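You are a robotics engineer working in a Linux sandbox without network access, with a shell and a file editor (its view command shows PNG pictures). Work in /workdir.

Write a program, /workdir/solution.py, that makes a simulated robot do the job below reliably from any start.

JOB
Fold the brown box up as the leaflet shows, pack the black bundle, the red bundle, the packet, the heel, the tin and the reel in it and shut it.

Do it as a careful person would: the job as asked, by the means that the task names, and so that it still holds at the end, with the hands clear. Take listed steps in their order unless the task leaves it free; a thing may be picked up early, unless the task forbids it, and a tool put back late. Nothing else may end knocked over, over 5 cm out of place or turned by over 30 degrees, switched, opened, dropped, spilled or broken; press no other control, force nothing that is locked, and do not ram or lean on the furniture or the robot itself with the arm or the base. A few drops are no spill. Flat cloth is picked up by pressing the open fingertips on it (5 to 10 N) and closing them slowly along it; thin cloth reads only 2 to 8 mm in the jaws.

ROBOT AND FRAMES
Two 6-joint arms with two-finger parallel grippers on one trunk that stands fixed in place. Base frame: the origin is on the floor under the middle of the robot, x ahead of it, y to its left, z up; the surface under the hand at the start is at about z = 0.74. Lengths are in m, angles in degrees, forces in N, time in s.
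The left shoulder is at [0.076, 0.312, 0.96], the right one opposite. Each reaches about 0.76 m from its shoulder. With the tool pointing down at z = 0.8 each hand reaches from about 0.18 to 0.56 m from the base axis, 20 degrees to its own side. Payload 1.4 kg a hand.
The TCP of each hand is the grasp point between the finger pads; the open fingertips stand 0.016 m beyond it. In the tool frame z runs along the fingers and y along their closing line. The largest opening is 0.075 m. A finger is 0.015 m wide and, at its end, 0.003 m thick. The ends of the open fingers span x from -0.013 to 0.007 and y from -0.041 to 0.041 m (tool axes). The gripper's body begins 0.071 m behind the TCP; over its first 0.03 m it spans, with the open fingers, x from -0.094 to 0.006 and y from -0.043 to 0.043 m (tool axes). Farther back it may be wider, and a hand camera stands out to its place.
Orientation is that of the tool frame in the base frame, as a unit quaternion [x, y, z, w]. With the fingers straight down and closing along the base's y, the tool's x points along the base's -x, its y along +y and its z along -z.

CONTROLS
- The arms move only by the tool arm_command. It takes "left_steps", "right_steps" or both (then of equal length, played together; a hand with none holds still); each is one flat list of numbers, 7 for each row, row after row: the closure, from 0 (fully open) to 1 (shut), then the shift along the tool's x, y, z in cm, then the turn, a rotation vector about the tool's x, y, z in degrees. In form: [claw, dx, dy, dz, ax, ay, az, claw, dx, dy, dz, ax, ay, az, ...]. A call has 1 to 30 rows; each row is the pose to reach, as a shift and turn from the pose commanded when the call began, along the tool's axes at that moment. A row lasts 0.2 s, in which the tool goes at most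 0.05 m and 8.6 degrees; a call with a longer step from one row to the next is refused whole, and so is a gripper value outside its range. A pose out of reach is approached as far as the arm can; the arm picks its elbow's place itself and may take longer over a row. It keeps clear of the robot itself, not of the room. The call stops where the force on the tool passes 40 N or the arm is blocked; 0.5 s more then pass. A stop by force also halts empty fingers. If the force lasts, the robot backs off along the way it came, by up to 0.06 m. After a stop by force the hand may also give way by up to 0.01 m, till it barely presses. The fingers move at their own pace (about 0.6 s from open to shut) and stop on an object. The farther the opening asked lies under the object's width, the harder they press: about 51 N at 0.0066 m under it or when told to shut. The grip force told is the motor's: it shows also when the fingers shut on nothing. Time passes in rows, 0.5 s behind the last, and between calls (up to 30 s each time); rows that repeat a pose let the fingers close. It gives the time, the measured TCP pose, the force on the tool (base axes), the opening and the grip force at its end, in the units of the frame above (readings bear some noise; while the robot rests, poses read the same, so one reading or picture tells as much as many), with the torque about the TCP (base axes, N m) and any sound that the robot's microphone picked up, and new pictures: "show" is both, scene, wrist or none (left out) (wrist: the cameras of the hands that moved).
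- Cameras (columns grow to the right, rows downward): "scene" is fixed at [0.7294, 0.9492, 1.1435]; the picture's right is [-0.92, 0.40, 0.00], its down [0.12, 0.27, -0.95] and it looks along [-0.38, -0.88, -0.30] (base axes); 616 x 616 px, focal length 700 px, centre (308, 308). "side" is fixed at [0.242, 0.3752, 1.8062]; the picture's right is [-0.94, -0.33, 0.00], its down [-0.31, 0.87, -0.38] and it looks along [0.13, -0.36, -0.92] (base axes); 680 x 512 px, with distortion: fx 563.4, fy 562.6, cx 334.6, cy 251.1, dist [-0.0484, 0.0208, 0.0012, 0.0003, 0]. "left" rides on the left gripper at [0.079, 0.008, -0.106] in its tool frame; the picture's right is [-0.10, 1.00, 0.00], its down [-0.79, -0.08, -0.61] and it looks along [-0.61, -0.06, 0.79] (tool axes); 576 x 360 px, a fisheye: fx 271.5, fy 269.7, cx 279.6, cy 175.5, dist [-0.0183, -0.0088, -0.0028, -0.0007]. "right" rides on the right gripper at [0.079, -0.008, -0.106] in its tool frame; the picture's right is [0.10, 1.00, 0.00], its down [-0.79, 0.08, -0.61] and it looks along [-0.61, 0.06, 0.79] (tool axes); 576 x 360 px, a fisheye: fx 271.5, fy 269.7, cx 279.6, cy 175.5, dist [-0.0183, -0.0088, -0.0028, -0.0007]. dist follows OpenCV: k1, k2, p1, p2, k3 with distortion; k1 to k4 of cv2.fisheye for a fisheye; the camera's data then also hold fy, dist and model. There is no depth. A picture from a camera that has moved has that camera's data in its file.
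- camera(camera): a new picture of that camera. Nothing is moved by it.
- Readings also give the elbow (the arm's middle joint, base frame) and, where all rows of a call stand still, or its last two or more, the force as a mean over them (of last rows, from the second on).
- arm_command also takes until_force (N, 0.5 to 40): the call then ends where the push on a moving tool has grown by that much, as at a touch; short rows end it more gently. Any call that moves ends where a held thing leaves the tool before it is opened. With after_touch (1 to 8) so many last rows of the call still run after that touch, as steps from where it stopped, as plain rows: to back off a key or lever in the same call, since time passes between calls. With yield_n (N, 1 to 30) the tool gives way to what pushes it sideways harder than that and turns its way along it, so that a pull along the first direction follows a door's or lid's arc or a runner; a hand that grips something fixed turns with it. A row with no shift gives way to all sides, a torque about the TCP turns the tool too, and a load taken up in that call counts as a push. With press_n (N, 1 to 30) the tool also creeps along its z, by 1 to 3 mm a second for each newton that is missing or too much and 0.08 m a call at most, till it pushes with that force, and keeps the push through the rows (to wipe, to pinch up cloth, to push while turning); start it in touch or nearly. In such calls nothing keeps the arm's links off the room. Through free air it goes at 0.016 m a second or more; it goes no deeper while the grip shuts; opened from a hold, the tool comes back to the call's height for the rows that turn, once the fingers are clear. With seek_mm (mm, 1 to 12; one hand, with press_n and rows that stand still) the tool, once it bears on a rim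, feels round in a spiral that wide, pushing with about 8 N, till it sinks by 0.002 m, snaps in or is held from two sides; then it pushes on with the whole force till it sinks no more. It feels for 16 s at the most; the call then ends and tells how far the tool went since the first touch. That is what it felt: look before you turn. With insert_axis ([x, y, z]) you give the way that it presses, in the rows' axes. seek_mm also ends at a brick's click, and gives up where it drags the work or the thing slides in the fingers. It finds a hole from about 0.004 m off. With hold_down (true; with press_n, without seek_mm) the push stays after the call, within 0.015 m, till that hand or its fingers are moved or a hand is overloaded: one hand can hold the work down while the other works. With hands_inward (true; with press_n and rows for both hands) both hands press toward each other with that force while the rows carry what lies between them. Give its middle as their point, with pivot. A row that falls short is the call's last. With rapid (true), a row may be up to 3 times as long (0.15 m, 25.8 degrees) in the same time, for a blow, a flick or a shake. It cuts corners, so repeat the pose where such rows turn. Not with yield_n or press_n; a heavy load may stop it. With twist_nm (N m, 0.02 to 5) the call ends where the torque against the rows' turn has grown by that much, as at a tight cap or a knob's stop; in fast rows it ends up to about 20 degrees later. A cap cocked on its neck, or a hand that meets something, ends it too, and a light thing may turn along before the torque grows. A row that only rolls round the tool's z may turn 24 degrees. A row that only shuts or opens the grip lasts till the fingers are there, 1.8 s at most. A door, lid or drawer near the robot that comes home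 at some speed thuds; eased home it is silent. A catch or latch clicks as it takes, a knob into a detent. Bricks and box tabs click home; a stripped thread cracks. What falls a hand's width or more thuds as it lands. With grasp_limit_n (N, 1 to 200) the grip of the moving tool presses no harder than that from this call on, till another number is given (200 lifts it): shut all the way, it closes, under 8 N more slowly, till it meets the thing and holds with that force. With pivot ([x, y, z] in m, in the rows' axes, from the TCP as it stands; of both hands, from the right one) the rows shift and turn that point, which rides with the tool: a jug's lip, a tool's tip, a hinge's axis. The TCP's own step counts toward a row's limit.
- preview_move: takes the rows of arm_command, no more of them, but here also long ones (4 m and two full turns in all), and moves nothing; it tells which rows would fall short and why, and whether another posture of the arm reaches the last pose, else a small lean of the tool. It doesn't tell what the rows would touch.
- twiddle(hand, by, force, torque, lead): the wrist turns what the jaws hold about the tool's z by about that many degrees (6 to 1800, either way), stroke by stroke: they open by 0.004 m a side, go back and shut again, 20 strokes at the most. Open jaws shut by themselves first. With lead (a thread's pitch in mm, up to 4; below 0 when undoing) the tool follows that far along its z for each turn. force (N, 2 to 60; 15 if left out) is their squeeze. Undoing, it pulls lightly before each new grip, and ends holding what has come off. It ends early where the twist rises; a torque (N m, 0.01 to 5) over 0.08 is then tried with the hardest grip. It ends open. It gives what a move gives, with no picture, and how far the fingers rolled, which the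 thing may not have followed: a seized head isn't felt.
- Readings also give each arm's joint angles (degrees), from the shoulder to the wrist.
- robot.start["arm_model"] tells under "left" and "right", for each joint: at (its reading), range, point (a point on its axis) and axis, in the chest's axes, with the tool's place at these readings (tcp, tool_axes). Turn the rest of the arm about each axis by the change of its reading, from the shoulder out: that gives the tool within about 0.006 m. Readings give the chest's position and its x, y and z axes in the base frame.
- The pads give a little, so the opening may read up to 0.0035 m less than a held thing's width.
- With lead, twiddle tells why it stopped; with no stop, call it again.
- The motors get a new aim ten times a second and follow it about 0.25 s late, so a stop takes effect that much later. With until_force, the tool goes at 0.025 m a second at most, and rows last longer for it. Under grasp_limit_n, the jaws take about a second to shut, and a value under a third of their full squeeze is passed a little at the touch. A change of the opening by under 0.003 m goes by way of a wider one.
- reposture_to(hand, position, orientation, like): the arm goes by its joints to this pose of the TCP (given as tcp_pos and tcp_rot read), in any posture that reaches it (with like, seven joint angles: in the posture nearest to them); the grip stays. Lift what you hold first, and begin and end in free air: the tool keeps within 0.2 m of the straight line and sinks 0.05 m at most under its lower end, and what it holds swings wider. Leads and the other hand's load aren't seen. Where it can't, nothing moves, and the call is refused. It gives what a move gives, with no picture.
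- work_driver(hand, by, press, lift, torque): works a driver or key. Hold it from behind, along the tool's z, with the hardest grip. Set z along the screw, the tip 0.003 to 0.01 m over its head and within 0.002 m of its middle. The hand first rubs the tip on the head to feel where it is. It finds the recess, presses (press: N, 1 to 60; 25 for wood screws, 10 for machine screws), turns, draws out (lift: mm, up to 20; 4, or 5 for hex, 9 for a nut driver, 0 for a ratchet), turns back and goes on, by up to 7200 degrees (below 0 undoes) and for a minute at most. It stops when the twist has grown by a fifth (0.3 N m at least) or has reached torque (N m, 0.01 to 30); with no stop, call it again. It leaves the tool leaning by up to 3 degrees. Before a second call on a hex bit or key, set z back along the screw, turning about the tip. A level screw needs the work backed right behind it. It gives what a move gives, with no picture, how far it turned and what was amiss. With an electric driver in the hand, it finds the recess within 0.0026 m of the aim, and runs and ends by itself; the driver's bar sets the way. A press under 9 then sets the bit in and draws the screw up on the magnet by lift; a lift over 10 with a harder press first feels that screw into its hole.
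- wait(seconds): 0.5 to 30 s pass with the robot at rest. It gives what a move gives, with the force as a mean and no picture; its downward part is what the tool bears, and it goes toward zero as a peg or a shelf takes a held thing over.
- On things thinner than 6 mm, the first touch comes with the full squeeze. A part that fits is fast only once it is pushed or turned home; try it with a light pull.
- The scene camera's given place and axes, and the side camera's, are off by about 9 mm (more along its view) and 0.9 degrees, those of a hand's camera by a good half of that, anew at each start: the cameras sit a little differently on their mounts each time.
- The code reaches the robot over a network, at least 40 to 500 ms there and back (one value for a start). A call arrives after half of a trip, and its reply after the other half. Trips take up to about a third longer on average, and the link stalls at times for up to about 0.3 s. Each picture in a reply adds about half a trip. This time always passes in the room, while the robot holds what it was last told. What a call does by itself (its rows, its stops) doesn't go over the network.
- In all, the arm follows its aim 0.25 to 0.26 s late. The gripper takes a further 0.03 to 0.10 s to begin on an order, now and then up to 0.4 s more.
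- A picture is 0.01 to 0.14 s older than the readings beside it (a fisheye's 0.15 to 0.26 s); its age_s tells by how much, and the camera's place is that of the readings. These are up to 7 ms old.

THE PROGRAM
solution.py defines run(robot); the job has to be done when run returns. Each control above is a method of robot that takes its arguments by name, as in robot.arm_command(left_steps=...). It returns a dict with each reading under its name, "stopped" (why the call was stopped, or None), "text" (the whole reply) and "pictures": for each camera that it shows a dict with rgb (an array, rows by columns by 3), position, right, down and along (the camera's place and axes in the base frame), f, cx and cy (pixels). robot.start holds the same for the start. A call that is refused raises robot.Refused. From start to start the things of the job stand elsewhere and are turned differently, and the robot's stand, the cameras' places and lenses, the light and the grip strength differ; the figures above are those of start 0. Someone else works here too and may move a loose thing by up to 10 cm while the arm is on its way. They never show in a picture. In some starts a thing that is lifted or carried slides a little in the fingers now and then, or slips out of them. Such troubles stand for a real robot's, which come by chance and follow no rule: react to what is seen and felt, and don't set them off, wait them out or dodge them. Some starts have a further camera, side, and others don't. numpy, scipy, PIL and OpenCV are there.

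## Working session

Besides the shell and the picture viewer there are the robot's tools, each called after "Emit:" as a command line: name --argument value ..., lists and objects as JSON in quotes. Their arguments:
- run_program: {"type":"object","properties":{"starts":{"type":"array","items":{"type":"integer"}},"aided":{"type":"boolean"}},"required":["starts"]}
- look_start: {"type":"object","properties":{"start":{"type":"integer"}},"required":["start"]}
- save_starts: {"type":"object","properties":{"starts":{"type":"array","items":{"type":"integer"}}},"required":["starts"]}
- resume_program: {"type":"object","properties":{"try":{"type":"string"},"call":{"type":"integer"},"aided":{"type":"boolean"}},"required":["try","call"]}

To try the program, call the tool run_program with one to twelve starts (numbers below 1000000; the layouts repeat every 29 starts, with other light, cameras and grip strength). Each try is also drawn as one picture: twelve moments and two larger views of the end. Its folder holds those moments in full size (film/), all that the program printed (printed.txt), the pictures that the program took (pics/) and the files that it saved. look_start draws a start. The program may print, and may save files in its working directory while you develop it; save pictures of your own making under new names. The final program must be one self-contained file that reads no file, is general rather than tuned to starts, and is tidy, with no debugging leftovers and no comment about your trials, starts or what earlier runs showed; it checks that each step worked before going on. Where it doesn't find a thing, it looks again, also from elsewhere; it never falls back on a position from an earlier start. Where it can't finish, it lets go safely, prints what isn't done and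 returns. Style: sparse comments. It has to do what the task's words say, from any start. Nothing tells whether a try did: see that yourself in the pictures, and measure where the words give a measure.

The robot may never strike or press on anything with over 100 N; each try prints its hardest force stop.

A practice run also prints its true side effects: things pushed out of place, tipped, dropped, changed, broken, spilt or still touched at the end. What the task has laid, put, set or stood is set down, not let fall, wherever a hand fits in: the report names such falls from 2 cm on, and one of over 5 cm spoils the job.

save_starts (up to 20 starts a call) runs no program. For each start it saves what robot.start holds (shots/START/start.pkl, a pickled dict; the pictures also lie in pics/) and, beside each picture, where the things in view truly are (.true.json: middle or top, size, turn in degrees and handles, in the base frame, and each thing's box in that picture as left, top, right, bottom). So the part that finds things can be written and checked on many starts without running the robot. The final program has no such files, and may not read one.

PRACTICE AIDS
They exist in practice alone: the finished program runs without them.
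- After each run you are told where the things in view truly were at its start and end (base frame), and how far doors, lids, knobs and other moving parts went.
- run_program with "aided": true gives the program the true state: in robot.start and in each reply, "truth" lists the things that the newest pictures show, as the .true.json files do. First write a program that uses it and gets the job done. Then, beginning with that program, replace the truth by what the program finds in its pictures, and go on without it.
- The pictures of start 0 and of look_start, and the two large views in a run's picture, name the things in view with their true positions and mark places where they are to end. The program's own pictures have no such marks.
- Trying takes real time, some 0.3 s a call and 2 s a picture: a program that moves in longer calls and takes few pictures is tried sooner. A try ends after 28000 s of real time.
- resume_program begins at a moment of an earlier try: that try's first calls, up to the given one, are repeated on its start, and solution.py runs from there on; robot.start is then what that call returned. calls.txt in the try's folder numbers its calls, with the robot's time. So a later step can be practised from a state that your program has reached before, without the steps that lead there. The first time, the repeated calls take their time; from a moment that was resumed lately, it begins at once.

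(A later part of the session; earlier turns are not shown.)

```bash
cd /workdir && cat mk.sh t/x4.py t/x5.py t/dbg.py; cat /tmp/f.py /tmp/f1.py
```

```text
#!/bin/bash
cd /workdir; cat src/*.py t/dbg.py "$@" > solution.py; python3 -c "import ast;ast.parse(open('/workdir/solution.py').read())"
import sys
trace(Packer,'slide_blank','drag','pick','set_down',keys=())
trace(Folder,'pinch_ear','push_over',keys=('side','ear'))
trace(Folder,'take_wall','raise_front','roll_front','latch_front',keys=('front','top','inner','back','side'))
trace(Folder,'back_up','take_edge','carry','take_front',keys=('back','lid','wing','flap'))
trace(Job,'lower_lid','bend_flap','tuck_flap','press_lid',keys=('back wall','lid','flap'))
def _T(*n): return ' '.join(f"{SHORT(k)}={tru(k).get('now',np.nan):.0f}" for k in n)
_go=Worker.go
def _go2(s,h,*st,**k):
    _go(s,h,*st,**k);f=sys._getframe(1)
    if f.f_code.co_name=='roll_front' and 'aim' in f.f_locals:
        H=s.hands[h];print('     roll aim',int(f.f_locals['aim']),'F %.1f'%f.f_locals['force'],s.where(h,TIP+Y*H.gap/2)[::2],_T('front','top','inner','left side','left front ear','right front ear'))
Worker.go=_go2
_at=Worker.attempt
def _at2(s,h,*st,**k):
    r=_at(s,h,*st,**k)
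    if sys._getframe(1).f_code.co_name=='latch_front': print('     latch',s.where(h)[::2],'gap %.1f'%s.hands[h].gap,'grip',D['reply'].get(h+'_grasp_force'),'F %.0f'%s.hands[h].push[2],_T('front','top','inner'))
    return r
Worker.attempt=_at2
_fo=Job.follow
def _fo2(s,**l):
    _fo(s,**l);b=tru('brown box');print('     fol',' '.join(f"{h[0]} {s.load[h]:.1f} {s.where(h).round().astype(int)}{(MIRROR[h]*apply(inv(s.frame(h))@l[h][0],TIP))[::2].round().astype(int)}" for h in l),_T('back','lid','flap'),b and np.round(np.array(b['centre'][:2])*1000))
Job.follow=_fo2
_pk=Packer.pack
_gl=Packer.glance
def _gl2(s,h,n):
    r=_gl(s,h,n);D['seen']=r and apply(inv(s.box),s.places[n][:3,3]).round();return r
Packer.glance=_gl2
def _pk2(s,n):
    _pk(s,n);t=tru(n);B=true_box({u['name']:u for u in D['reply'].get('truth',[])})
    print('  packed',n,'in_box',n not in s.loose,'seen',D['seen'],'true',t and B is not None and (apply(inv(B),np.array(t['centre'])*1000).round(),t['tilt']))
Packer.pack=_pk2
_rec=Packer.recover
def _rec2(s):
    e=sys.exc_info()[1]
    if e is not None:
        import traceback;print('  RECOVER',D['calls'],str(e)[:90],[f.name for f in traceback.extract_tb(e.__traceback__) if f.name not in('wrapped','_go2')][-6:]);D['rec']=D.get('rec',0)+1
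        if D['rec']>MAXREC: raise RuntimeError('too many')
    _rec(s)
Packer.recover=_rec2
MAXREC=9
def stages(j,first='a'):
    try:
        if first<='a':
            j.prepare();print('home',j.home[:2,3],'middle',j.middle,'edge %.0f'%j.edge,{n:T is not None and apply(inv(j.home),T[:3,3])[:2].round().tolist() for n,T in j.places.items()});save(j,'a')
        if first<='b': j.fold();save(j,'h')
        if first<='h': j.fill();save(j,'p')
        j.close();j.rig.call('camera',camera='scene');print('END ok',_T('back','lid','flap'))
    except Exception as e: oops(e)
    finish()
_sd=Packer.set_down
def run(robot): stages(Job(robot))
MODE=None
def provoke(robot,modes):
    global MODE
    for s,m in modes.items():
        st=pickle.load(open(f'/workdir/shots/{s}/start.pkl','rb'))
        if np.allclose(st['left_tcp_pos']+st['right_tcp_pos'],robot.start['left_tcp_pos']+robot.start['right_tcp_pos'],atol=6e-4): MODE=m
    print('mode',MODE)
ONCE={}
def once(k):
    ONCE[k]=ONCE.get(k,0)+1;return ONCE[k]==1
_lf=Folder.latch_front
def _lf2(s,h):
    if MODE=='rolled' and once('l'): raise Failed('provoked')
    _lf(s,h)
Folder.latch_front=_lf2
_g3=Worker.go
def _go3(s,h,*st,**k):
    f=sys._getframe(1)
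    if MODE=='half' and f.f_code.co_name=='roll_front' and f.f_locals.get('aim',0)>118 and once('h'): raise Failed('provoked')
    _go(s,h,*st,**k)
    if f.f_code.co_name=='roll_front':
        H=s.hands[h];print('     roll aim',int(f.f_locals.get('aim',-1)),'F %.1f'%f.f_locals.get('force',0),s.where(h,TIP+Y*H.gap/2)[::2],_T('front','top','inner','left side','left front ear','right front ear'))
    if MODE in('drop','drop2') and f.f_code.co_name=='travel' and sys._getframe(2).f_code.co_name=='set_down' and s.walled():
        n=sys._getframe(2).f_locals['name']
        if n in {'drop':('black bundle','heel','reel'),'drop2':('red bundle','packet','tin')}[MODE] and once(n):
            H=s.hands[h];d={'black bundle':(-45,25),'heel':(10,30),'reel':(-30,-30),'red bundle':(-35,-10),'packet':(0,28),'tin':(-20,20)}[n]
            _go(s,h,Step(pose(s.box[:3,:3]@[*d,0])@H.goal,pace=10),Step(None,70,rows=3),Step(None,0,rows=5));print('  DROPPED',n,D['calls'])
Worker.go=_go3
def run(robot):
    provoke(robot,{3:'rolled',5:'half'});stages(Job(robot))

import pickle, time as _time
_print = print
def print(*a):
    line = ' '.join(map(str, a))
    if 'OFFLINE' in globals() or line.startswith(('OOPS', 'calls', 'END')): _print(line)
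    if 'OFFLINE' not in globals(): open('log.txt', 'a').write(line + '\n')
np.set_printoptions(precision=1, suppress=True, linewidth=190)
SHORT = lambda n: n.replace('brown box ', '').replace('right ', 'R').replace('left ', 'L').replace('front ', 'f').replace('back ', 'b').replace('lid ', 'l').replace(' ', '')
KEY = lambda n: (lambda k: {'front wall': 'front', 'wall top': 'top', 'inner wall': 'inner', 'back wall': 'back', 'lid flap': 'flap'}.get(k, k))(n.replace('brown box ', '').replace('lid wing', 'wing'))
D = dict(calls=0, reply={}, shots=[], t0=_time.time(), pics=0)
_call = Rig.call
def _call2(self, control, **a):
    r = _call(self, control, **a); D['calls'] += 1; D['reply'] = r
    if control != 'camera': open('replies.txt', 'a').write(f"#{D['calls']} {control} " + ' | '.join(l for l in r['text'].split('\n') if not l.startswith(('chest', 'left_elbow', 'right_elbow', 'truth')) and 'torque' not in l and '_rot' not in l)[:1200] + '\n')
    if control == 'reposture_to': print('   RESYNC', D['calls'], a['hand'])
    if control == 'wait':
        if r['stopped']: print('   WAITSTOP', r['stopped'])
        status('   waited', ('side', 'ear') if not self.clicks else ('wing', 'lid', 'back wall', 'flap'))
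    for l in r['text'].split('\n'):
        if 'heard' in l: print('   SOUND', D['calls'], l[:120])
    return r
Rig.call = _call2
_picture = Rig.picture
def _picture2(self, name):
    p = _picture(self, name); r = D['reply']; D['pics'] += 1
    p.call = D['calls']; p.truth = {t['name']: t for t in r.get('truth', [])}
    D['shots'].append(dict(call=D['calls'], hand=name, T=p.T, q=p.q, way=p.way, gap=p.gap, truth=p.truth, told=self.hands[name].told, data={k: v for k, v in r['pictures'][name].items() if k != 'rgb'}, hands={h: (H.T, H.gap) for h, H in self.hands.items()}))
    return p
Rig.picture = _picture2
_send = Rig.send
def _send2(self, rows, *a):
    r = _send(self, rows, *a); short = [l for l in r['text'].split('\n') if 'out of reach' in l]
    if r['stopped'] or short: print('   STOP', D['calls'], list(rows[0]), str(r['stopped'] or short[0][58:])[:80], *[(self.hands[n].tip - [0, 0, TABLE]).round() for n in rows[0]]); return r
    for n in rows[0]:
        H = self.hands[n]; d = apart(H.sent, H.told)
        if np.linalg.norm(H.push) < 0.5 and (d[0] > 24 or d[1] > 7) and len(rows) < 30: print('   OFF', D['calls'], n, '%.0f mm %.1f deg' % d, H.q, H.force)
    return r
Rig.send = _send2
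def finish():
    pickle.dump(D['shots'], open('shots.pkl', 'wb'))
    print('calls', D['calls'], 'pics', D['pics'], 'real %.0f' % (_time.time() - D['t0']), 'cpu %.0f' % _time.process_time(), 'start', _time.strftime('%H:%M:%S', _time.gmtime(D['t0'])))
def true_box(tr):
    b = tr.get('brown box')
    if not b: return None
    R = rot(Z, b['yaw'] + 90)
    if b['tilt'] > 2: return pose(np.array(b['centre']) * 1000, R @ rot(Y, -b['tilt'])) @ pose(-1.2 * Z)
    return on_table(b['centre'][0] * 1000, b['centre'][1] * 1000, b['yaw'] + 90)
TR = {}
def status(tag='', keys=None):
    tr = {t['name']: t for t in D['reply'].get('truth', [])}; b = tr.get('brown box')
    print(f"#{D['calls']}", tag, b and f"({b['centre'][0]*1000:.0f},{b['centre'][1]*1000:.0f}) y{b['yaw']+90:.0f} t{b['tilt']}", ' '.join(f"{SHORT(KEY(n))}={t['now']:.0f}" for n, t in tr.items() if 'now' in t and abs(t['now']) > 2.5 and (keys is None or any(k in KEY(n) for k in keys))))
_look = Worker.look
def _look2(self, *a, **k):
    import sys
    n0 = len(D['shots']); prior = (self.box, dict(self.angles), dict(self.doubt))
    s = _look(self, *a, **k); tr = {}
    for p in s.pictures: tr.update(p.truth)
    for sh in D['shots'][n0:]: sh.update(look=(n0, prior, k), by=sys._getframe(1).f_code.co_name, cal={h: (H.mount, H.arm.error, self.white[h]) for h, H in self.hands.items()})
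    B = true_box(tr); e = ''
    if B is not None:
        D.setdefault('M', self.box @ inv(B)); E = inv(D['M'] @ B) @ self.box
        e = f"box err {E[:3,3].round().astype(int).tolist()} {heading(E[:3,0]):.0f}"
    A = {KEY(n): t['now'] for n, t in tr.items() if 'now' in t}
    print(f"#{D['calls']} look {sys._getframe(1).f_code.co_name} {''.join(p.hand[0] for p in s.pictures)} n{s.matched} s{s.share:.2f} {e}", ' '.join(f"{SHORT(n)}={A[n]:.0f}({self.angles[n]-A[n]:+.0f}{'?'*int(s.doubt[n]>4)})" for n in HINGES if n in A and (abs(self.angles[n] - A[n]) > 4 or prior[2][n] > 6)))
    return s
Worker.look = _look2
def trace(cls, *names, keys=None):
    for n in names:
        def wrapped(self, *a, _f=getattr(cls, n), _n=n, **k):
            try: r = _f(self, *a, **k)
            except Failed as e: status(f'!! {_n} {e}'); raise
            status(f"{_n} {' '.join(str(x) for x in a if isinstance(x, str))} g{self.hands['left'].gap:.1f}/{self.hands['right'].gap:.1f}", keys); return r
        setattr(cls, n, wrapped)
def save(j, name):
    r = j.rig.robot; j.rig.robot = None; pickle.dump(({k: v for k, v in vars(j).items() if k not in ('rig', 'hands')}, j.rig.clicks, {h: ({k: v for k, v in vars(H).items() if k != 'arm'}, vars(H.arm)) for h, H in j.hands.items()}, D.get('M')), open(name + '.pkl', 'wb')); j.rig.robot = r
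    print('== saved', name, 'at call', D['calls'], 't', D['reply'].get('time_s'))
def restore(cls, robot, path):
    import glob
    a, clicks, hands, D['M'] = pickle.load(open(glob.glob(f'/workdir/runs/{path}.pkl')[0], 'rb'))
    j = cls.__new__(cls); vars(j).update(a); j.rig = Rig.__new__(Rig); j.rig.robot, j.rig.clicks, j.rig.still = robot, clicks, False; j.hands = j.rig.hands = {}
    for h, (u, v) in hands.items():
        H = Hand.__new__(Hand); vars(H).update(u); H.arm = Arm.__new__(Arm); vars(H.arm).update(v); j.hands[h] = H; q = H.q; H.read(robot.start)
        if np.abs(q - H.q).max() > 2: print('restore mismatch', h, H.q - q)
    return j
def oops(e):
    import traceback
    print('OOPS', repr(e)[:200], [f'{f.name}:{f.lineno}' for f in traceback.extract_tb(e.__traceback__) if f.name != 'wrapped'][-6:])
def snap(j, *cams):
    for c in cams: j.rig.call('camera', camera=c)
def tru(n): return next((t for t in D['reply'].get('truth', []) if KEY(t['name']) == n), {})
def see(j, *names):
    got = {}
    for c in ('side', 'scene', 'left', 'right'):
        if all(n in got for n in names): break
        try: j.rig.call('camera', camera=c)
        except Exception: continue
        got.update({KEY(t['name']): t.get('now') for t in D['reply'].get('truth', [])})
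    return [got.get(n) for n in names]
def watch_push(every=4):
    po = Worker.push_over
    def po2(s, hand, panel, spot, *a, **k):
        go = Worker.go; par = PANELS[panel][0]
        def go2(s, h, *st, **k):
            for i in range(0, len(st), every):
                go(s, h, *st[i:i + every], **k); e, w = see(s, panel, par); H = s.hands[h]
                F = frames({**s.angles, panel: e or 0, par: w or 0})[panel]; L = apply(inv(s.frame(h) @ F), H.tip) * MIRROR[h]
                print('     ', SHORT(panel), e, 'wall', w, 'tip on blank', L, 'lag', s.frame(h)[:3, :3].T @ (H.tip - apply(H.goal, TIP)), 'F %.1f' % np.linalg.norm(H.push))
        Worker.go = go2
        try: po(s, hand, panel, spot, *a, **k)
        finally: Worker.go = go
    Worker.push_over = po2
import sys
exec(open('/workdir/t/off.py').read())
def dev(run,lo,hi):
    A=shots(run);cal=[p for p in A if hasattr(p,'cal')][-1].cal;S=[p for p in A if lo<=p.call<=hi]
    for p in S: p.develop(cal[p.hand][2],cal[p.hand][0])
    return S
exec(open('/tmp/f.py').read())
S=dev('091_start41',536,545)
for p in S:
    print(p.call,p.hand,[(T[:2,3].round().tolist(),round(float(o),2),int(n)) for T,o,n in THINGS['heel'].find(p,lambda q:True)],p.truth.get('heel',{}).get('centre'))
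p=[p for p in shots('091_start41') if p.call==547][0];print(p.look[1][0][:2,3],heading(p.look[1][0][:3,0]))
```

```bash
cd /workdir && cat src/b_camera.py && cat t/off.py /tmp/v.py /tmp/m3.py
```

```text
# ---- hand cameras

class Picture:
    def __init__(self, data):
        self.rgb = data["rgb"]
        self.f = np.array([data["f"], data.get("fy", data["f"])])
        self.c = np.array([data["cx"], data["cy"]])
        self.k = np.asarray(data["dist"], float)
        axes = np.array([data["right"], data["down"], data["along"]]).T
        self.T = pose(np.asarray(data["position"]) * 1000, Rotation.from_matrix(axes).as_matrix())

    def project(self, P, T=None):
        v = apply(inv(self.T if T is None else T), P)
        r = np.linalg.norm(v[..., :2], axis=-1, keepdims=True) + 1e-9
        t = np.minimum(np.arctan2(r, v[..., 2:]), 1.45)
        return v[..., :2] / r * t * np.polyval([*self.k[::-1], 1], t * t) * self.f + self.c

    def rays(self, px):
        seen = (np.asarray(px, float) - self.c) / self.f
        t = d = np.linalg.norm(seen, axis=-1, keepdims=True) + 1e-9
        for _ in range(6):
            t = d / np.polyval([*self.k[::-1], 1], np.minimum(t, 1.45) ** 2)
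        return np.concatenate([seen / d * np.sin(t), np.cos(t)], -1) @ self.T[:3, :3].T

    def on_level(self, px, z):
        rays = self.rays(px)
        return self.T[:3, 3] + rays * (z - self.T[2, 3]) / np.minimum(rays[..., 2:], -0.02)

    def inside(self, px, rim=3):
        h, w = self.rgb.shape[:2]
        ok = (px[..., 0] > rim) & (px[..., 0] < w - 1 - rim) & (px[..., 1] > rim) & (px[..., 1] < h - 1 - rim)
        return ok & (np.linalg.norm((px - self.c) / self.f, axis=-1) < 1.03)

    def develop(self, white, mount):
        """Adds the white-balanced colour, the brightness, how card-like each pixel is and where the gripper isn't."""
        tint, self.light = colours(self.rgb)
        tint = (tint - white).astype(np.float32)
        self.hue, self.saturation = np.degrees(np.arctan2(tint[..., 1], tint[..., 0])), np.linalg.norm(tint, axis=-1)
        brown, stray = tint @ CARD / (CARD @ CARD), np.abs(tint @ unit(CARD[::-1] * [1, -1]))
        self.card = (ramp(brown, 0.2, 0.9) * ramp(brown, 2.1, 1.7) * ramp(stray, 0.13, 0.07)).astype(np.float32)
        hidden = np.zeros(self.light.shape, np.uint8)
        for s in (1, -1):
            for part in zip(FINGER_SHADOW[:-1], FINGER_SHADOW[1:]):
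                P = [(x, s * (self.gap / 2 + y), z) for z, back, half in part for x, y in ((7, 0), (7, half), (back, 0))]
                cv2.fillConvexPoly(hidden, cv2.convexHull(np.int32(self.project(P, mount))), 1)
        cv2.fillPoly(hidden, [np.int32(self.project(BODY_SHADOW, mount))], 1)
        rows, columns = np.indices(hidden.shape)
        self.free = (self.inside(np.stack([columns, rows], -1)) & (cv2.dilate(hidden, np.ones((7, 7))) == 0)
                     ).astype(np.float32)


CARD = np.array([0.175, -0.23])                         # tint: logs of red and of blue over green
FINGER_SHADOW = [(15, -3, 3), (0, -16, 5.5), (-20, -28, 10.5), (-50, -60, 23), (-62, -90, 25)]
BODY_SHADOW = [(7, y, -62) for y in range(-54, 55, 18)] + [(7, 54, -140), (7, 0, -140), (7, -54, -140)]


def ramp(v, zero, one):
    return np.clip((v - zero) / (one - zero), 0, 1)


def colours(rgb):
    logs = np.log(cv2.GaussianBlur(rgb.astype(np.float32), (0, 0), 0.6) + 3)
    return logs[..., ::2] - logs[..., 1:2], logs[..., 1]


def find_white(pictures):
    """A camera's colour cast: the tint that is common both as the light table and, shifted, as the card."""
    tint, light = (np.concatenate([part[:230:2, ::2].reshape(115 * part.shape[1] // 2, -1) for part in parts])
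                   for parts in zip(*(colours(p.rgb) for p in pictures)))
    bins = np.arange(-0.405, 0.41, 0.01)
    table, card = (cv2.GaussianBlur(np.histogram2d(*t.T, bins=bins)[0], (0, 0), 1.5)
                   for t in (tint[light[:, 0] > np.log(100)], tint[light[:, 0] > np.log(60)] - CARD))
    return bins[list(np.unravel_index(np.argmax(table * card), table.shape))] + 0.005


def sample(image, px):
    grid = px.reshape(len(px), -1, 2).astype(np.float32)
    return cv2.remap(image, grid, None, cv2.INTER_LINEAR).reshape(px.shape[:-1] + image.shape[2:])


def peak(score):
    """Sub-sample place and height of the maximum of each row."""
    rows = np.arange(len(score))
    k = np.clip(score.argmax(1), 1, score.shape[1] - 2)
    a, b, c = score[rows, k - 1], score[rows, k], score[rows, k + 1]
    return k + np.clip(0.5 * (a - c) / np.minimum(a - 2 * b + c, -1e-6), -1, 1), b


FINGER_OUTER = [(7, 40.6, 12), (7, 42.8, 0), (7, 44.9, -12), (7, 48.0, -20), (7, 60.6, -50)]
FINGER_INNER = [(5.5, 37.5, 14), (-3.1, 37.5, 14.1), (-8, 37.5, 9.5), (-17.4, 37.5, -1.6), (-30.5, 37.5, -22.5)]


def fit_mount(pictures, mount):
    """Where the hand camera sits on the tool, from the outline of the open fingers."""
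    P, D, side = [], [], []
    for line, out in ((FINGER_OUTER, 1), (FINGER_INNER, -1)):
        for a, b in zip(np.array(line[:-1], float), np.array(line[1:], float)):
            for t in np.arange(0, 1, 1.5 / np.linalg.norm(b - a)):
                for hand in HANDS:
                    P.append((a + t * (b - a)) * MIRROR[hand])
                    D.append(unit(b - a) * MIRROR[hand])
                    side.append(SIDE[hand] * out)
    P, D, side, pic = np.array(P), np.array(D), np.array(side), pictures[0]
    grey = np.mean([p.rgb.max(-1) for p in pictures], 0).astype(np.float32)
    coarse = np.log(cv2.GaussianBlur(grey, (0, 0), 0.6) + 20)
    x, sigma = np.zeros(6), np.array([5, 5, 5, 0.4, 0.4, 0.4])
    for reach in (30, 16, 8, 4, 3):
        px = pic.project(P, mount @ nudge(x))
        along = unit(pic.project(P + 0.1 * D, mount @ nudge(x)) - px)
        normal = np.c_[along[:, 1], -along[:, 0]] * side[:, None]
        steps = np.arange(-reach - 1, reach + 1.1, 0.5)
        line = sample(coarse if reach > 4 else grey, px[:, None] + normal[:, None] * steps[:, None])
        found = px + normal * (peak(line[:, 4:] - line[:, :-4])[0] / 2 - reach)[:, None]
        for _ in range(5):
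            x = robust_step(lambda v: ((pic.project(P, mount @ nudge(v)) - found) * normal).sum(1), x, sigma,
                            max(0.7, reach / 5))
    return mount @ nudge(x)
OFFLINE=1
import pickle,json,glob,sys
exec(''.join(open(f).read() for f in sorted(glob.glob('/workdir/src/*.py')))+open('/workdir/t/dbg.py').read())
from PIL import Image
from scipy.spatial import cKDTree
def start(s): return pickle.load(open(f'/workdir/shots/{s}/start.pkl','rb'))
ST=start(10);HH={h:Hand(h,ST) for h in HANDS}
def things(s):
    d={}
    for f in glob.glob(f'/workdir/shots/{s}/pics/*.true.json'):
        for t in json.load(open(f))['things']: d[t['name']]=t
    return d
def shots(run):
    d=glob.glob(f'/workdir/runs/{run}')[0];out=[]
    SS=pickle.load(open(d+'/shots.pkl','rb'));F=sorted((f for f in glob.glob(d+'/pics/*.png') if f.endswith(('left.png','right.png'))),key=lambda f:int(f.split('/')[-1].split('_')[0]))
    for s,f in zip(SS,F[-len(SS):]):
        assert s['hand'] in f.split('/')[-1]
        p=Picture(dict(s['data'],rgb=np.array(Image.open(f).convert('RGB'))))
        p.told=p.T;p.__dict__.update({k:v for k,v in s.items() if k not in('told','data')});p.tcp=s['told'];out.append(p)
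    return out
def _grid(lo,hi,d=6):
    return np.stack(np.meshgrid(*[np.linspace(a,b,max(2,int((b-a)/d)+1)) for a,b in zip(lo,hi)]),-1).reshape(-1,3)
def _cyl(a,b,r,d=8):
    u=unit(b-a);v=unit(np.cross(u,[.3,.5,.8]));w=np.cross(u,v);t=np.linspace(0,1,int(np.linalg.norm(b-a)/d)+2);ph=np.linspace(0,2*np.pi,int(6.3*r/d)+4)
    return (a+t[:,None,None]*(b-a)+r*(np.cos(ph)[:,None]*v+np.sin(ph)[:,None]*w)).reshape(-1,3)
_F=[]
for z in np.r_[15,12,np.arange(9,-70,-4)]:
    xl=np.interp(-z,[-15,-9.5,2,22,43,55,60,70],[-3,-8,-17,-30,-50,-75,-94,-94]);t=np.interp(-z,[-15,-12,0,12,20,50,70],[2,3.1,5.3,7.4,10.5,23,25])
    for x in np.linspace(7,xl,max(2,int((7-xl)/4))): _F+=[(x,0,z),(x,t*np.interp(x,[-94,7],[.5,1]),z)]
_F=np.array(_F)
def cloud(h,T,gap,q=None):
    arm=HH[h].arm;q,room=arm.solve(T,q);_,P,A=arm.chain(q)
    F=_F+[0,gap/2,0];F=np.r_[F,F*[1,-1,1]]
    C={'tip':F[F[:,2]>-10],'finger':F[F[:,2]<=-10],'body':np.r_[_grid([-94,-43,-95],[6,43,-71],8),_cyl(np.array([-44,0,-95.]),np.array([-44,0,-205.]),31)],
       'cam':np.r_[_grid([78,-20,-138],[108,20,-104]),_cyl(np.array([-14,0,-131.]),np.array([80,0,-127.]),5)]}
    C={k:apply(T,v) for k,v in C.items()}
    c=apply(T,[-44,0,-172.]);out=A[4]*np.sign(A[4]@(P[4]-c))
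    C['wrist']=np.r_[_cyl(c+out*35,c+out*100,36),_cyl(P[3]-A[3]*35,P[3]+A[3]*35,35),_cyl(P[3],P[2],30,14)]
    return C,q,room
def panel_dist(P,B,angles):
    out={}
    for n,F in frames(angles).items():
        v=apply(inv(B@F),P)-[0,0,MID];O=np.array(PANELS[n][3],float);E=np.roll(O,-1,0)-O
        t=np.clip(((v[:,None,:2]-O)*E).sum(-1)/(E*E).sum(-1),0,1);d=np.linalg.norm(v[:,None,:2]-O-t[...,None]*E,axis=-1).min(1)
        out[n]=np.hypot(np.where(depth_in(O,v)>0,0,d),v[:,2]).min()-MID
    return out
def check(tag,B,angles,near=12,**hands):
    cl={};s=tag
    for h,(T,gap) in hands.items():
        C,q,room=cloud(h,T,gap);cl[h]=np.concatenate(list(C.values()));s+=f' | {h[0].upper()} room {room:.0f}'+(f' q{q.round()}' if room<8 else '')
        for k,P in C.items():
            d=np.linalg.norm(np.maximum(np.abs(P-[40,0,830])-[120,420,30],0),axis=1).min()
            if d<near+8: s+=f' {k}-PLATE {d:.0f}'
            if k!='tip' and P[:,2].min()-740<near: s+=f' {k}-table {P[:,2].min()-740:.0f}'
            for n,d in panel_dist(P,B,angles).items():
                if d<(near if k!='tip' else 3): s+=f' {k}-{SHORT(n)} {d:.0f}'
    if len(cl)==2: s+=f" | apart {cKDTree(cl['left']).query(cl['right'])[0].min():.0f}"
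    print(s);return cl
def overlay(pic,C,angles,k=2,col=(255,0,0),im=None):
    im=cv2.resize(pic.rgb,None,fx=k,fy=k,interpolation=cv2.INTER_CUBIC) if im is None else im
    for n,F in frames(angles).items():
        O=np.array(PANELS[n][3],float);O=np.concatenate([np.linspace(a,b,12) for a,b in zip(O,np.roll(O,-1,0))])
        u=(pic.project(apply(F,np.c_[O,O[:,0]*0+MID]),C)+.5)*k-.5;cv2.polylines(im,[np.int32(u*16)],True,col,1,cv2.LINE_AA,4)
    return im
def sheet(T,cols,name='/tmp/a.png',k=1):
    T=T+[T[0]*0]*(-len(T)%cols)
    cv2.imwrite(name,cv2.resize(np.vstack([np.hstack(T[i:i+cols]) for i in range(0,len(T),cols)])[...,::-1],None,fx=k,fy=k,interpolation=cv2.INTER_AREA))
def old_shots(run):
    S=pickle.load(open(glob.glob(f'/workdir/runs/{run}*/shots.pkl')[0],'rb'));out=[];A=dict.fromkeys(HINGES,0.);B=None
    for i,s in enumerate(S):
        near=[t for u in S if abs(u['call']-s['call'])<=3 and all(apart(u['hands'][h][0],s['hands'][h][0])[0]<1 for h in HANDS) for t in u['truth']]
        known=set()
        for t in near:
            if 'now' in t: A[KEY(t['name'])]=t['now'];known.add(KEY(t['name']))
            if t['name']=='brown box': b=t;B=pose(np.array(b['centre'])*1000,rot(Z,b['yaw']+90)@rot(Y,-b['tilt']*(b['tilt']>3)))@pose(-1.2*Z);known.add('box')
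        if s['C'] is not None:
            p=Picture(s['pic']);p.T=s['C'];p.hand=s['cam'];p.A=dict(A);p.B=B;p.known=known;p.call=s['call'];p.truth={t['name']:t for t in s['truth']};p.gap=s['hands'][p.hand][1];p.tool=s['hands'][p.hand][0];out.append(p)
    return out
def white_of(P):
    c=np.concatenate([np.log(cv2.blur(p.rgb,(3,3))[:230:2,40:-40:2].reshape(-1,3)+3.) for p in P]);t=c[:,::2]-c[:,1:2];t=t[c[:,1]>np.log(60)]
    m=CARD.copy()
    for r in (.16,.1,.06,.04,.04): m=np.median(t[np.linalg.norm(t-m,axis=1)<r],0)
    return m-CARD
def draw_fit(F,i=0,k=2):
    p=F.pictures[i];im=cv2.resize(p.rgb,None,fx=k,fy=k,interpolation=cv2.INTER_CUBIC);im[cv2.resize(p.free,None,fx=k,fy=k)<.5]//=2
    e=F.edges()[i]
    if len(e.index):
        sc=e.score(np.tile([-.7,0,.7],(len(e.index),1))).max(1)
        for px,o,s in zip(e.px,e.outline,sc):
            u=np.int32(((px+.5)*k-.5)*16);cv2.line(im,tuple(map(int,u[0])),tuple(map(int,u[-1])),((0,200,0) if o else (0,80,255)) if s>.35 else ((255,0,0) if o else (255,0,255)),1,cv2.LINE_AA,4)
    return im
def cal_shots(s):
    B,c=pickle.load(open('/workdir/t/cal073.pkl','rb'))[s];P=shots(f'073_start{s}');st=start(s);H={h:Hand(h,st) for h in HANDS}
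    for h in HANDS: H[h].mount=c[h][0];H[h].arm.set_error(c[h][1])
    for p in P:
        T=H[p.hand].arm.real(p.q,p.way);p.T=T@c[p.hand][0];p.tip=apply(T,TIP);p.develop(c[p.hand][2],c[p.hand][0])
    return B,P
YAW0={'black bundle':90,'red bundle':90,'packet':0,'heel':90,'tin':0,'reel':0}
_SC={}
def relook(run,call,**over):
    P=_SC.get(run) or _SC.setdefault(run,shots(run));n0=[p for p in P if p.call==call][0].look[0];Q=[p for p in P if getattr(p,'look',[None])[0]==n0]
    for p in Q:
        m,e,w=p.cal[p.hand];p.tip=apply(p.T@inv(m),TIP);p.develop(w,m)
    j=Worker.__new__(Worker);j.box,j.angles,j.doubt=Q[0].look[1][0],dict(Q[0].look[1][1]),dict(Q[0].look[1][2]);it={p.hand:p for p in Q};j.picture=it.get
    s=_look(j,*it,**{**Q[0].look[2],**over});tr={}
    for p in Q: tr.update(p.truth)
    s.true={KEY(n):t['now'] for n,t in tr.items() if 'now' in t};s.prior=Q[0].look[1];s.j=j;return s
import sys
exec(open('/workdir/t/off.py').read())
S=[p for p in shots(sys.argv[1]) if int(sys.argv[2])<=p.call<=int(sys.argv[3]) and (len(sys.argv)<5 or p.hand==sys.argv[4])][:6]
print([(p.call,p.hand) for p in S])
W=Image.new('RGB',(576*2,360*((len(S)+1)//2)))
for i,p in enumerate(S):W.paste(Image.fromarray(p.rgb),(576*(i%2),360*(i//2)))
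W.save('/tmp/a.png')
for p in S:
    print(p.call,{n:(np.round(np.array(t['centre'])*1000).astype(int).tolist(),t.get('tilt')) for n,t in p.truth.items() if n in THINGS and n in sys.argv[5:]})
exec(open('/workdir/t/off.py').read())
ALL=pickle.load(open('/tmp/all.pkl','rb'));seen=set();k=int(sys.argv[1])
for i,(run,(P,B,Bt,tr)) in enumerate(ALL.items()):
    if run[4:] in seen: continue
    seen.add(run[4:])
    if i%2!=k: continue
    M=Bt@inv(B);j=Packer.__new__(Packer);j.middle=table_middle(P,apply(B,70*X)[1]);j.edge=apply(B, [(-181, 100, 0), (-181, -100, 0), (-135, 145, 0), (-135, -145, 0)])[:, 0].min();o=[]
    for n,th in THINGS.items():
        F=[f for p in P for f in th.find(p,j.on_the_table) if f[1]>.5 and f[2]>20];c=np.array(tr[n]['centre'][:2])*1000 if n in tr else None
        if c is None: o.append(n+' ?');continue
        d=[np.linalg.norm(apply(M,f[0][:3,3])[:2]-c) for f in F];bad=[(apply(M,f[0][:3,3])[:2].round().astype(int).tolist(),round(float(f[1]),2),int(f[2])) for f,e in zip(F,d) if e>40]
        if bad or sum(e<=40 for e in d)<2: o.append(f'{n} good{sum(e<=40 for e in d)} bad{bad}')
    print(run,'%.0f'%(apply(M,[360,j.middle,740])[1]),'edge %.0f'%j.edge,'; '.join(o))
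```

```bash
cd /workdir && python3 /tmp/v.py 091_start52 456 472 left "black bundle" | tail -12; grep -n "home" runs/091_start52/log.txt | head -3
```

```text
[(456, 'left'), (458, 'left'), (461, 'left'), (464, 'left'), (467, 'left'), (470, 'left')]
456 {'black bundle': ([297, 177, 750], 0)}
458 {'black bundle': ([297, 177, 750], 0)}
461 {'black bundle': ([297, 177, 750], 0)}
464 {'black bundle': ([297, 177, 750], 0)}
467 {'black bundle': ([297, 177, 750], 0)}
470 {'black bundle': ([297, 177, 750], 0)}
14:home [355. -30.] middle -113.99754684718874 edge 255 {'packet': [249.0, 179.0], 'black bundle': [-53.0, 219.0], 'reel': [137.0, 200.0], 'red bundle': [69.0, -308.0], 'tin': [316.0, -319.0], 'heel': [-74.0, -357.0]}
```

View /tmp/a.png

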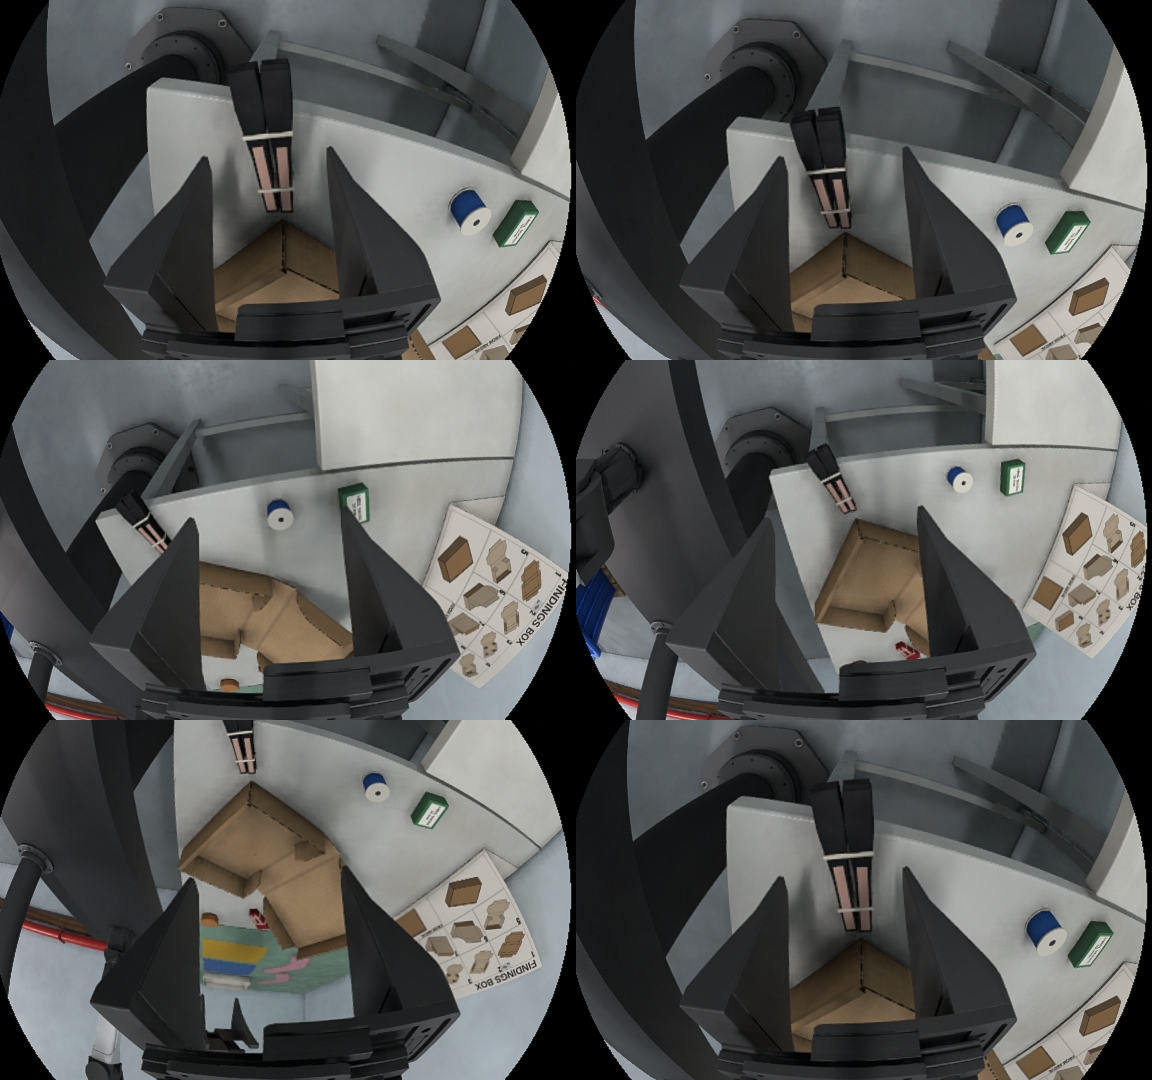

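```bash
cd /workdir && python3 /tmp/v.py 091_start69 560 633 right "tin" | tail -8; grep -n "drag\|RECOV\|packed" runs/091_start69/log.txt | cut -c1-150 | head -20
```

```text
[(565, 'right'), (570, 'right'), (571, 'right'), (573, 'right'), (583, 'right'), (586, 'right')]
565 {'tin': ([740, -228, 750], 0)}
570 {'tin': ([740, -228, 750], 0)}
571 {'tin': ([740, -228, 750], 0)}
573 {'tin': ([740, -228, 750], 0)}
583 {'tin': ([712, -231, 763], 97)}
586 {'tin': ([712, -231, 763], 97)}
57:  RECOVER 284 the left hand missed its grip ['ensure', 'front', 'front_up', 'raise_front', 'check_grip']
125:  packed black bundle in_box True seen [ 8. 24.  0.] true (array([ 5., 24., 13.]), 0)
126:#465 drag left reel g60.4/74.7 (346,-19) y-29 t0 
132:  packed reel in_box True seen [28. 66. -0.] true (array([28., 67., 18.]), 0)
133:#494 drag left packet g0.1/74.7 (346,-19) y-29 t0 
141:  packed packet in_box True seen [-22.  69.   0.] true (array([-27.,  69.,  14.]), 0)
150:  packed red bundle in_box True seen [  4. -20.   0.] true (array([  0., -20.,  13.]), 0)
151:#552 drag right heel g74.5/0.0 (395,-11) y23 t0 
156:  packed heel in_box True seen [-31. -66.   0.] true (array([-30., -70.,  14.]), 0)
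158:#579 drag right tin g74.5/0.1 (391,-14) y22 t0 
160:#593 !! drag stopped in row 6 (right hand): the arm was blocked (hand on something outside); the commanded pose is now the measured one (391,-14) 
161:  RECOVER 593 stopped in row 6 (right hand): the arm was blocked (hand on something outside); the comman ['drag', '_go3', 'go', 'move', 'play', 'h
```

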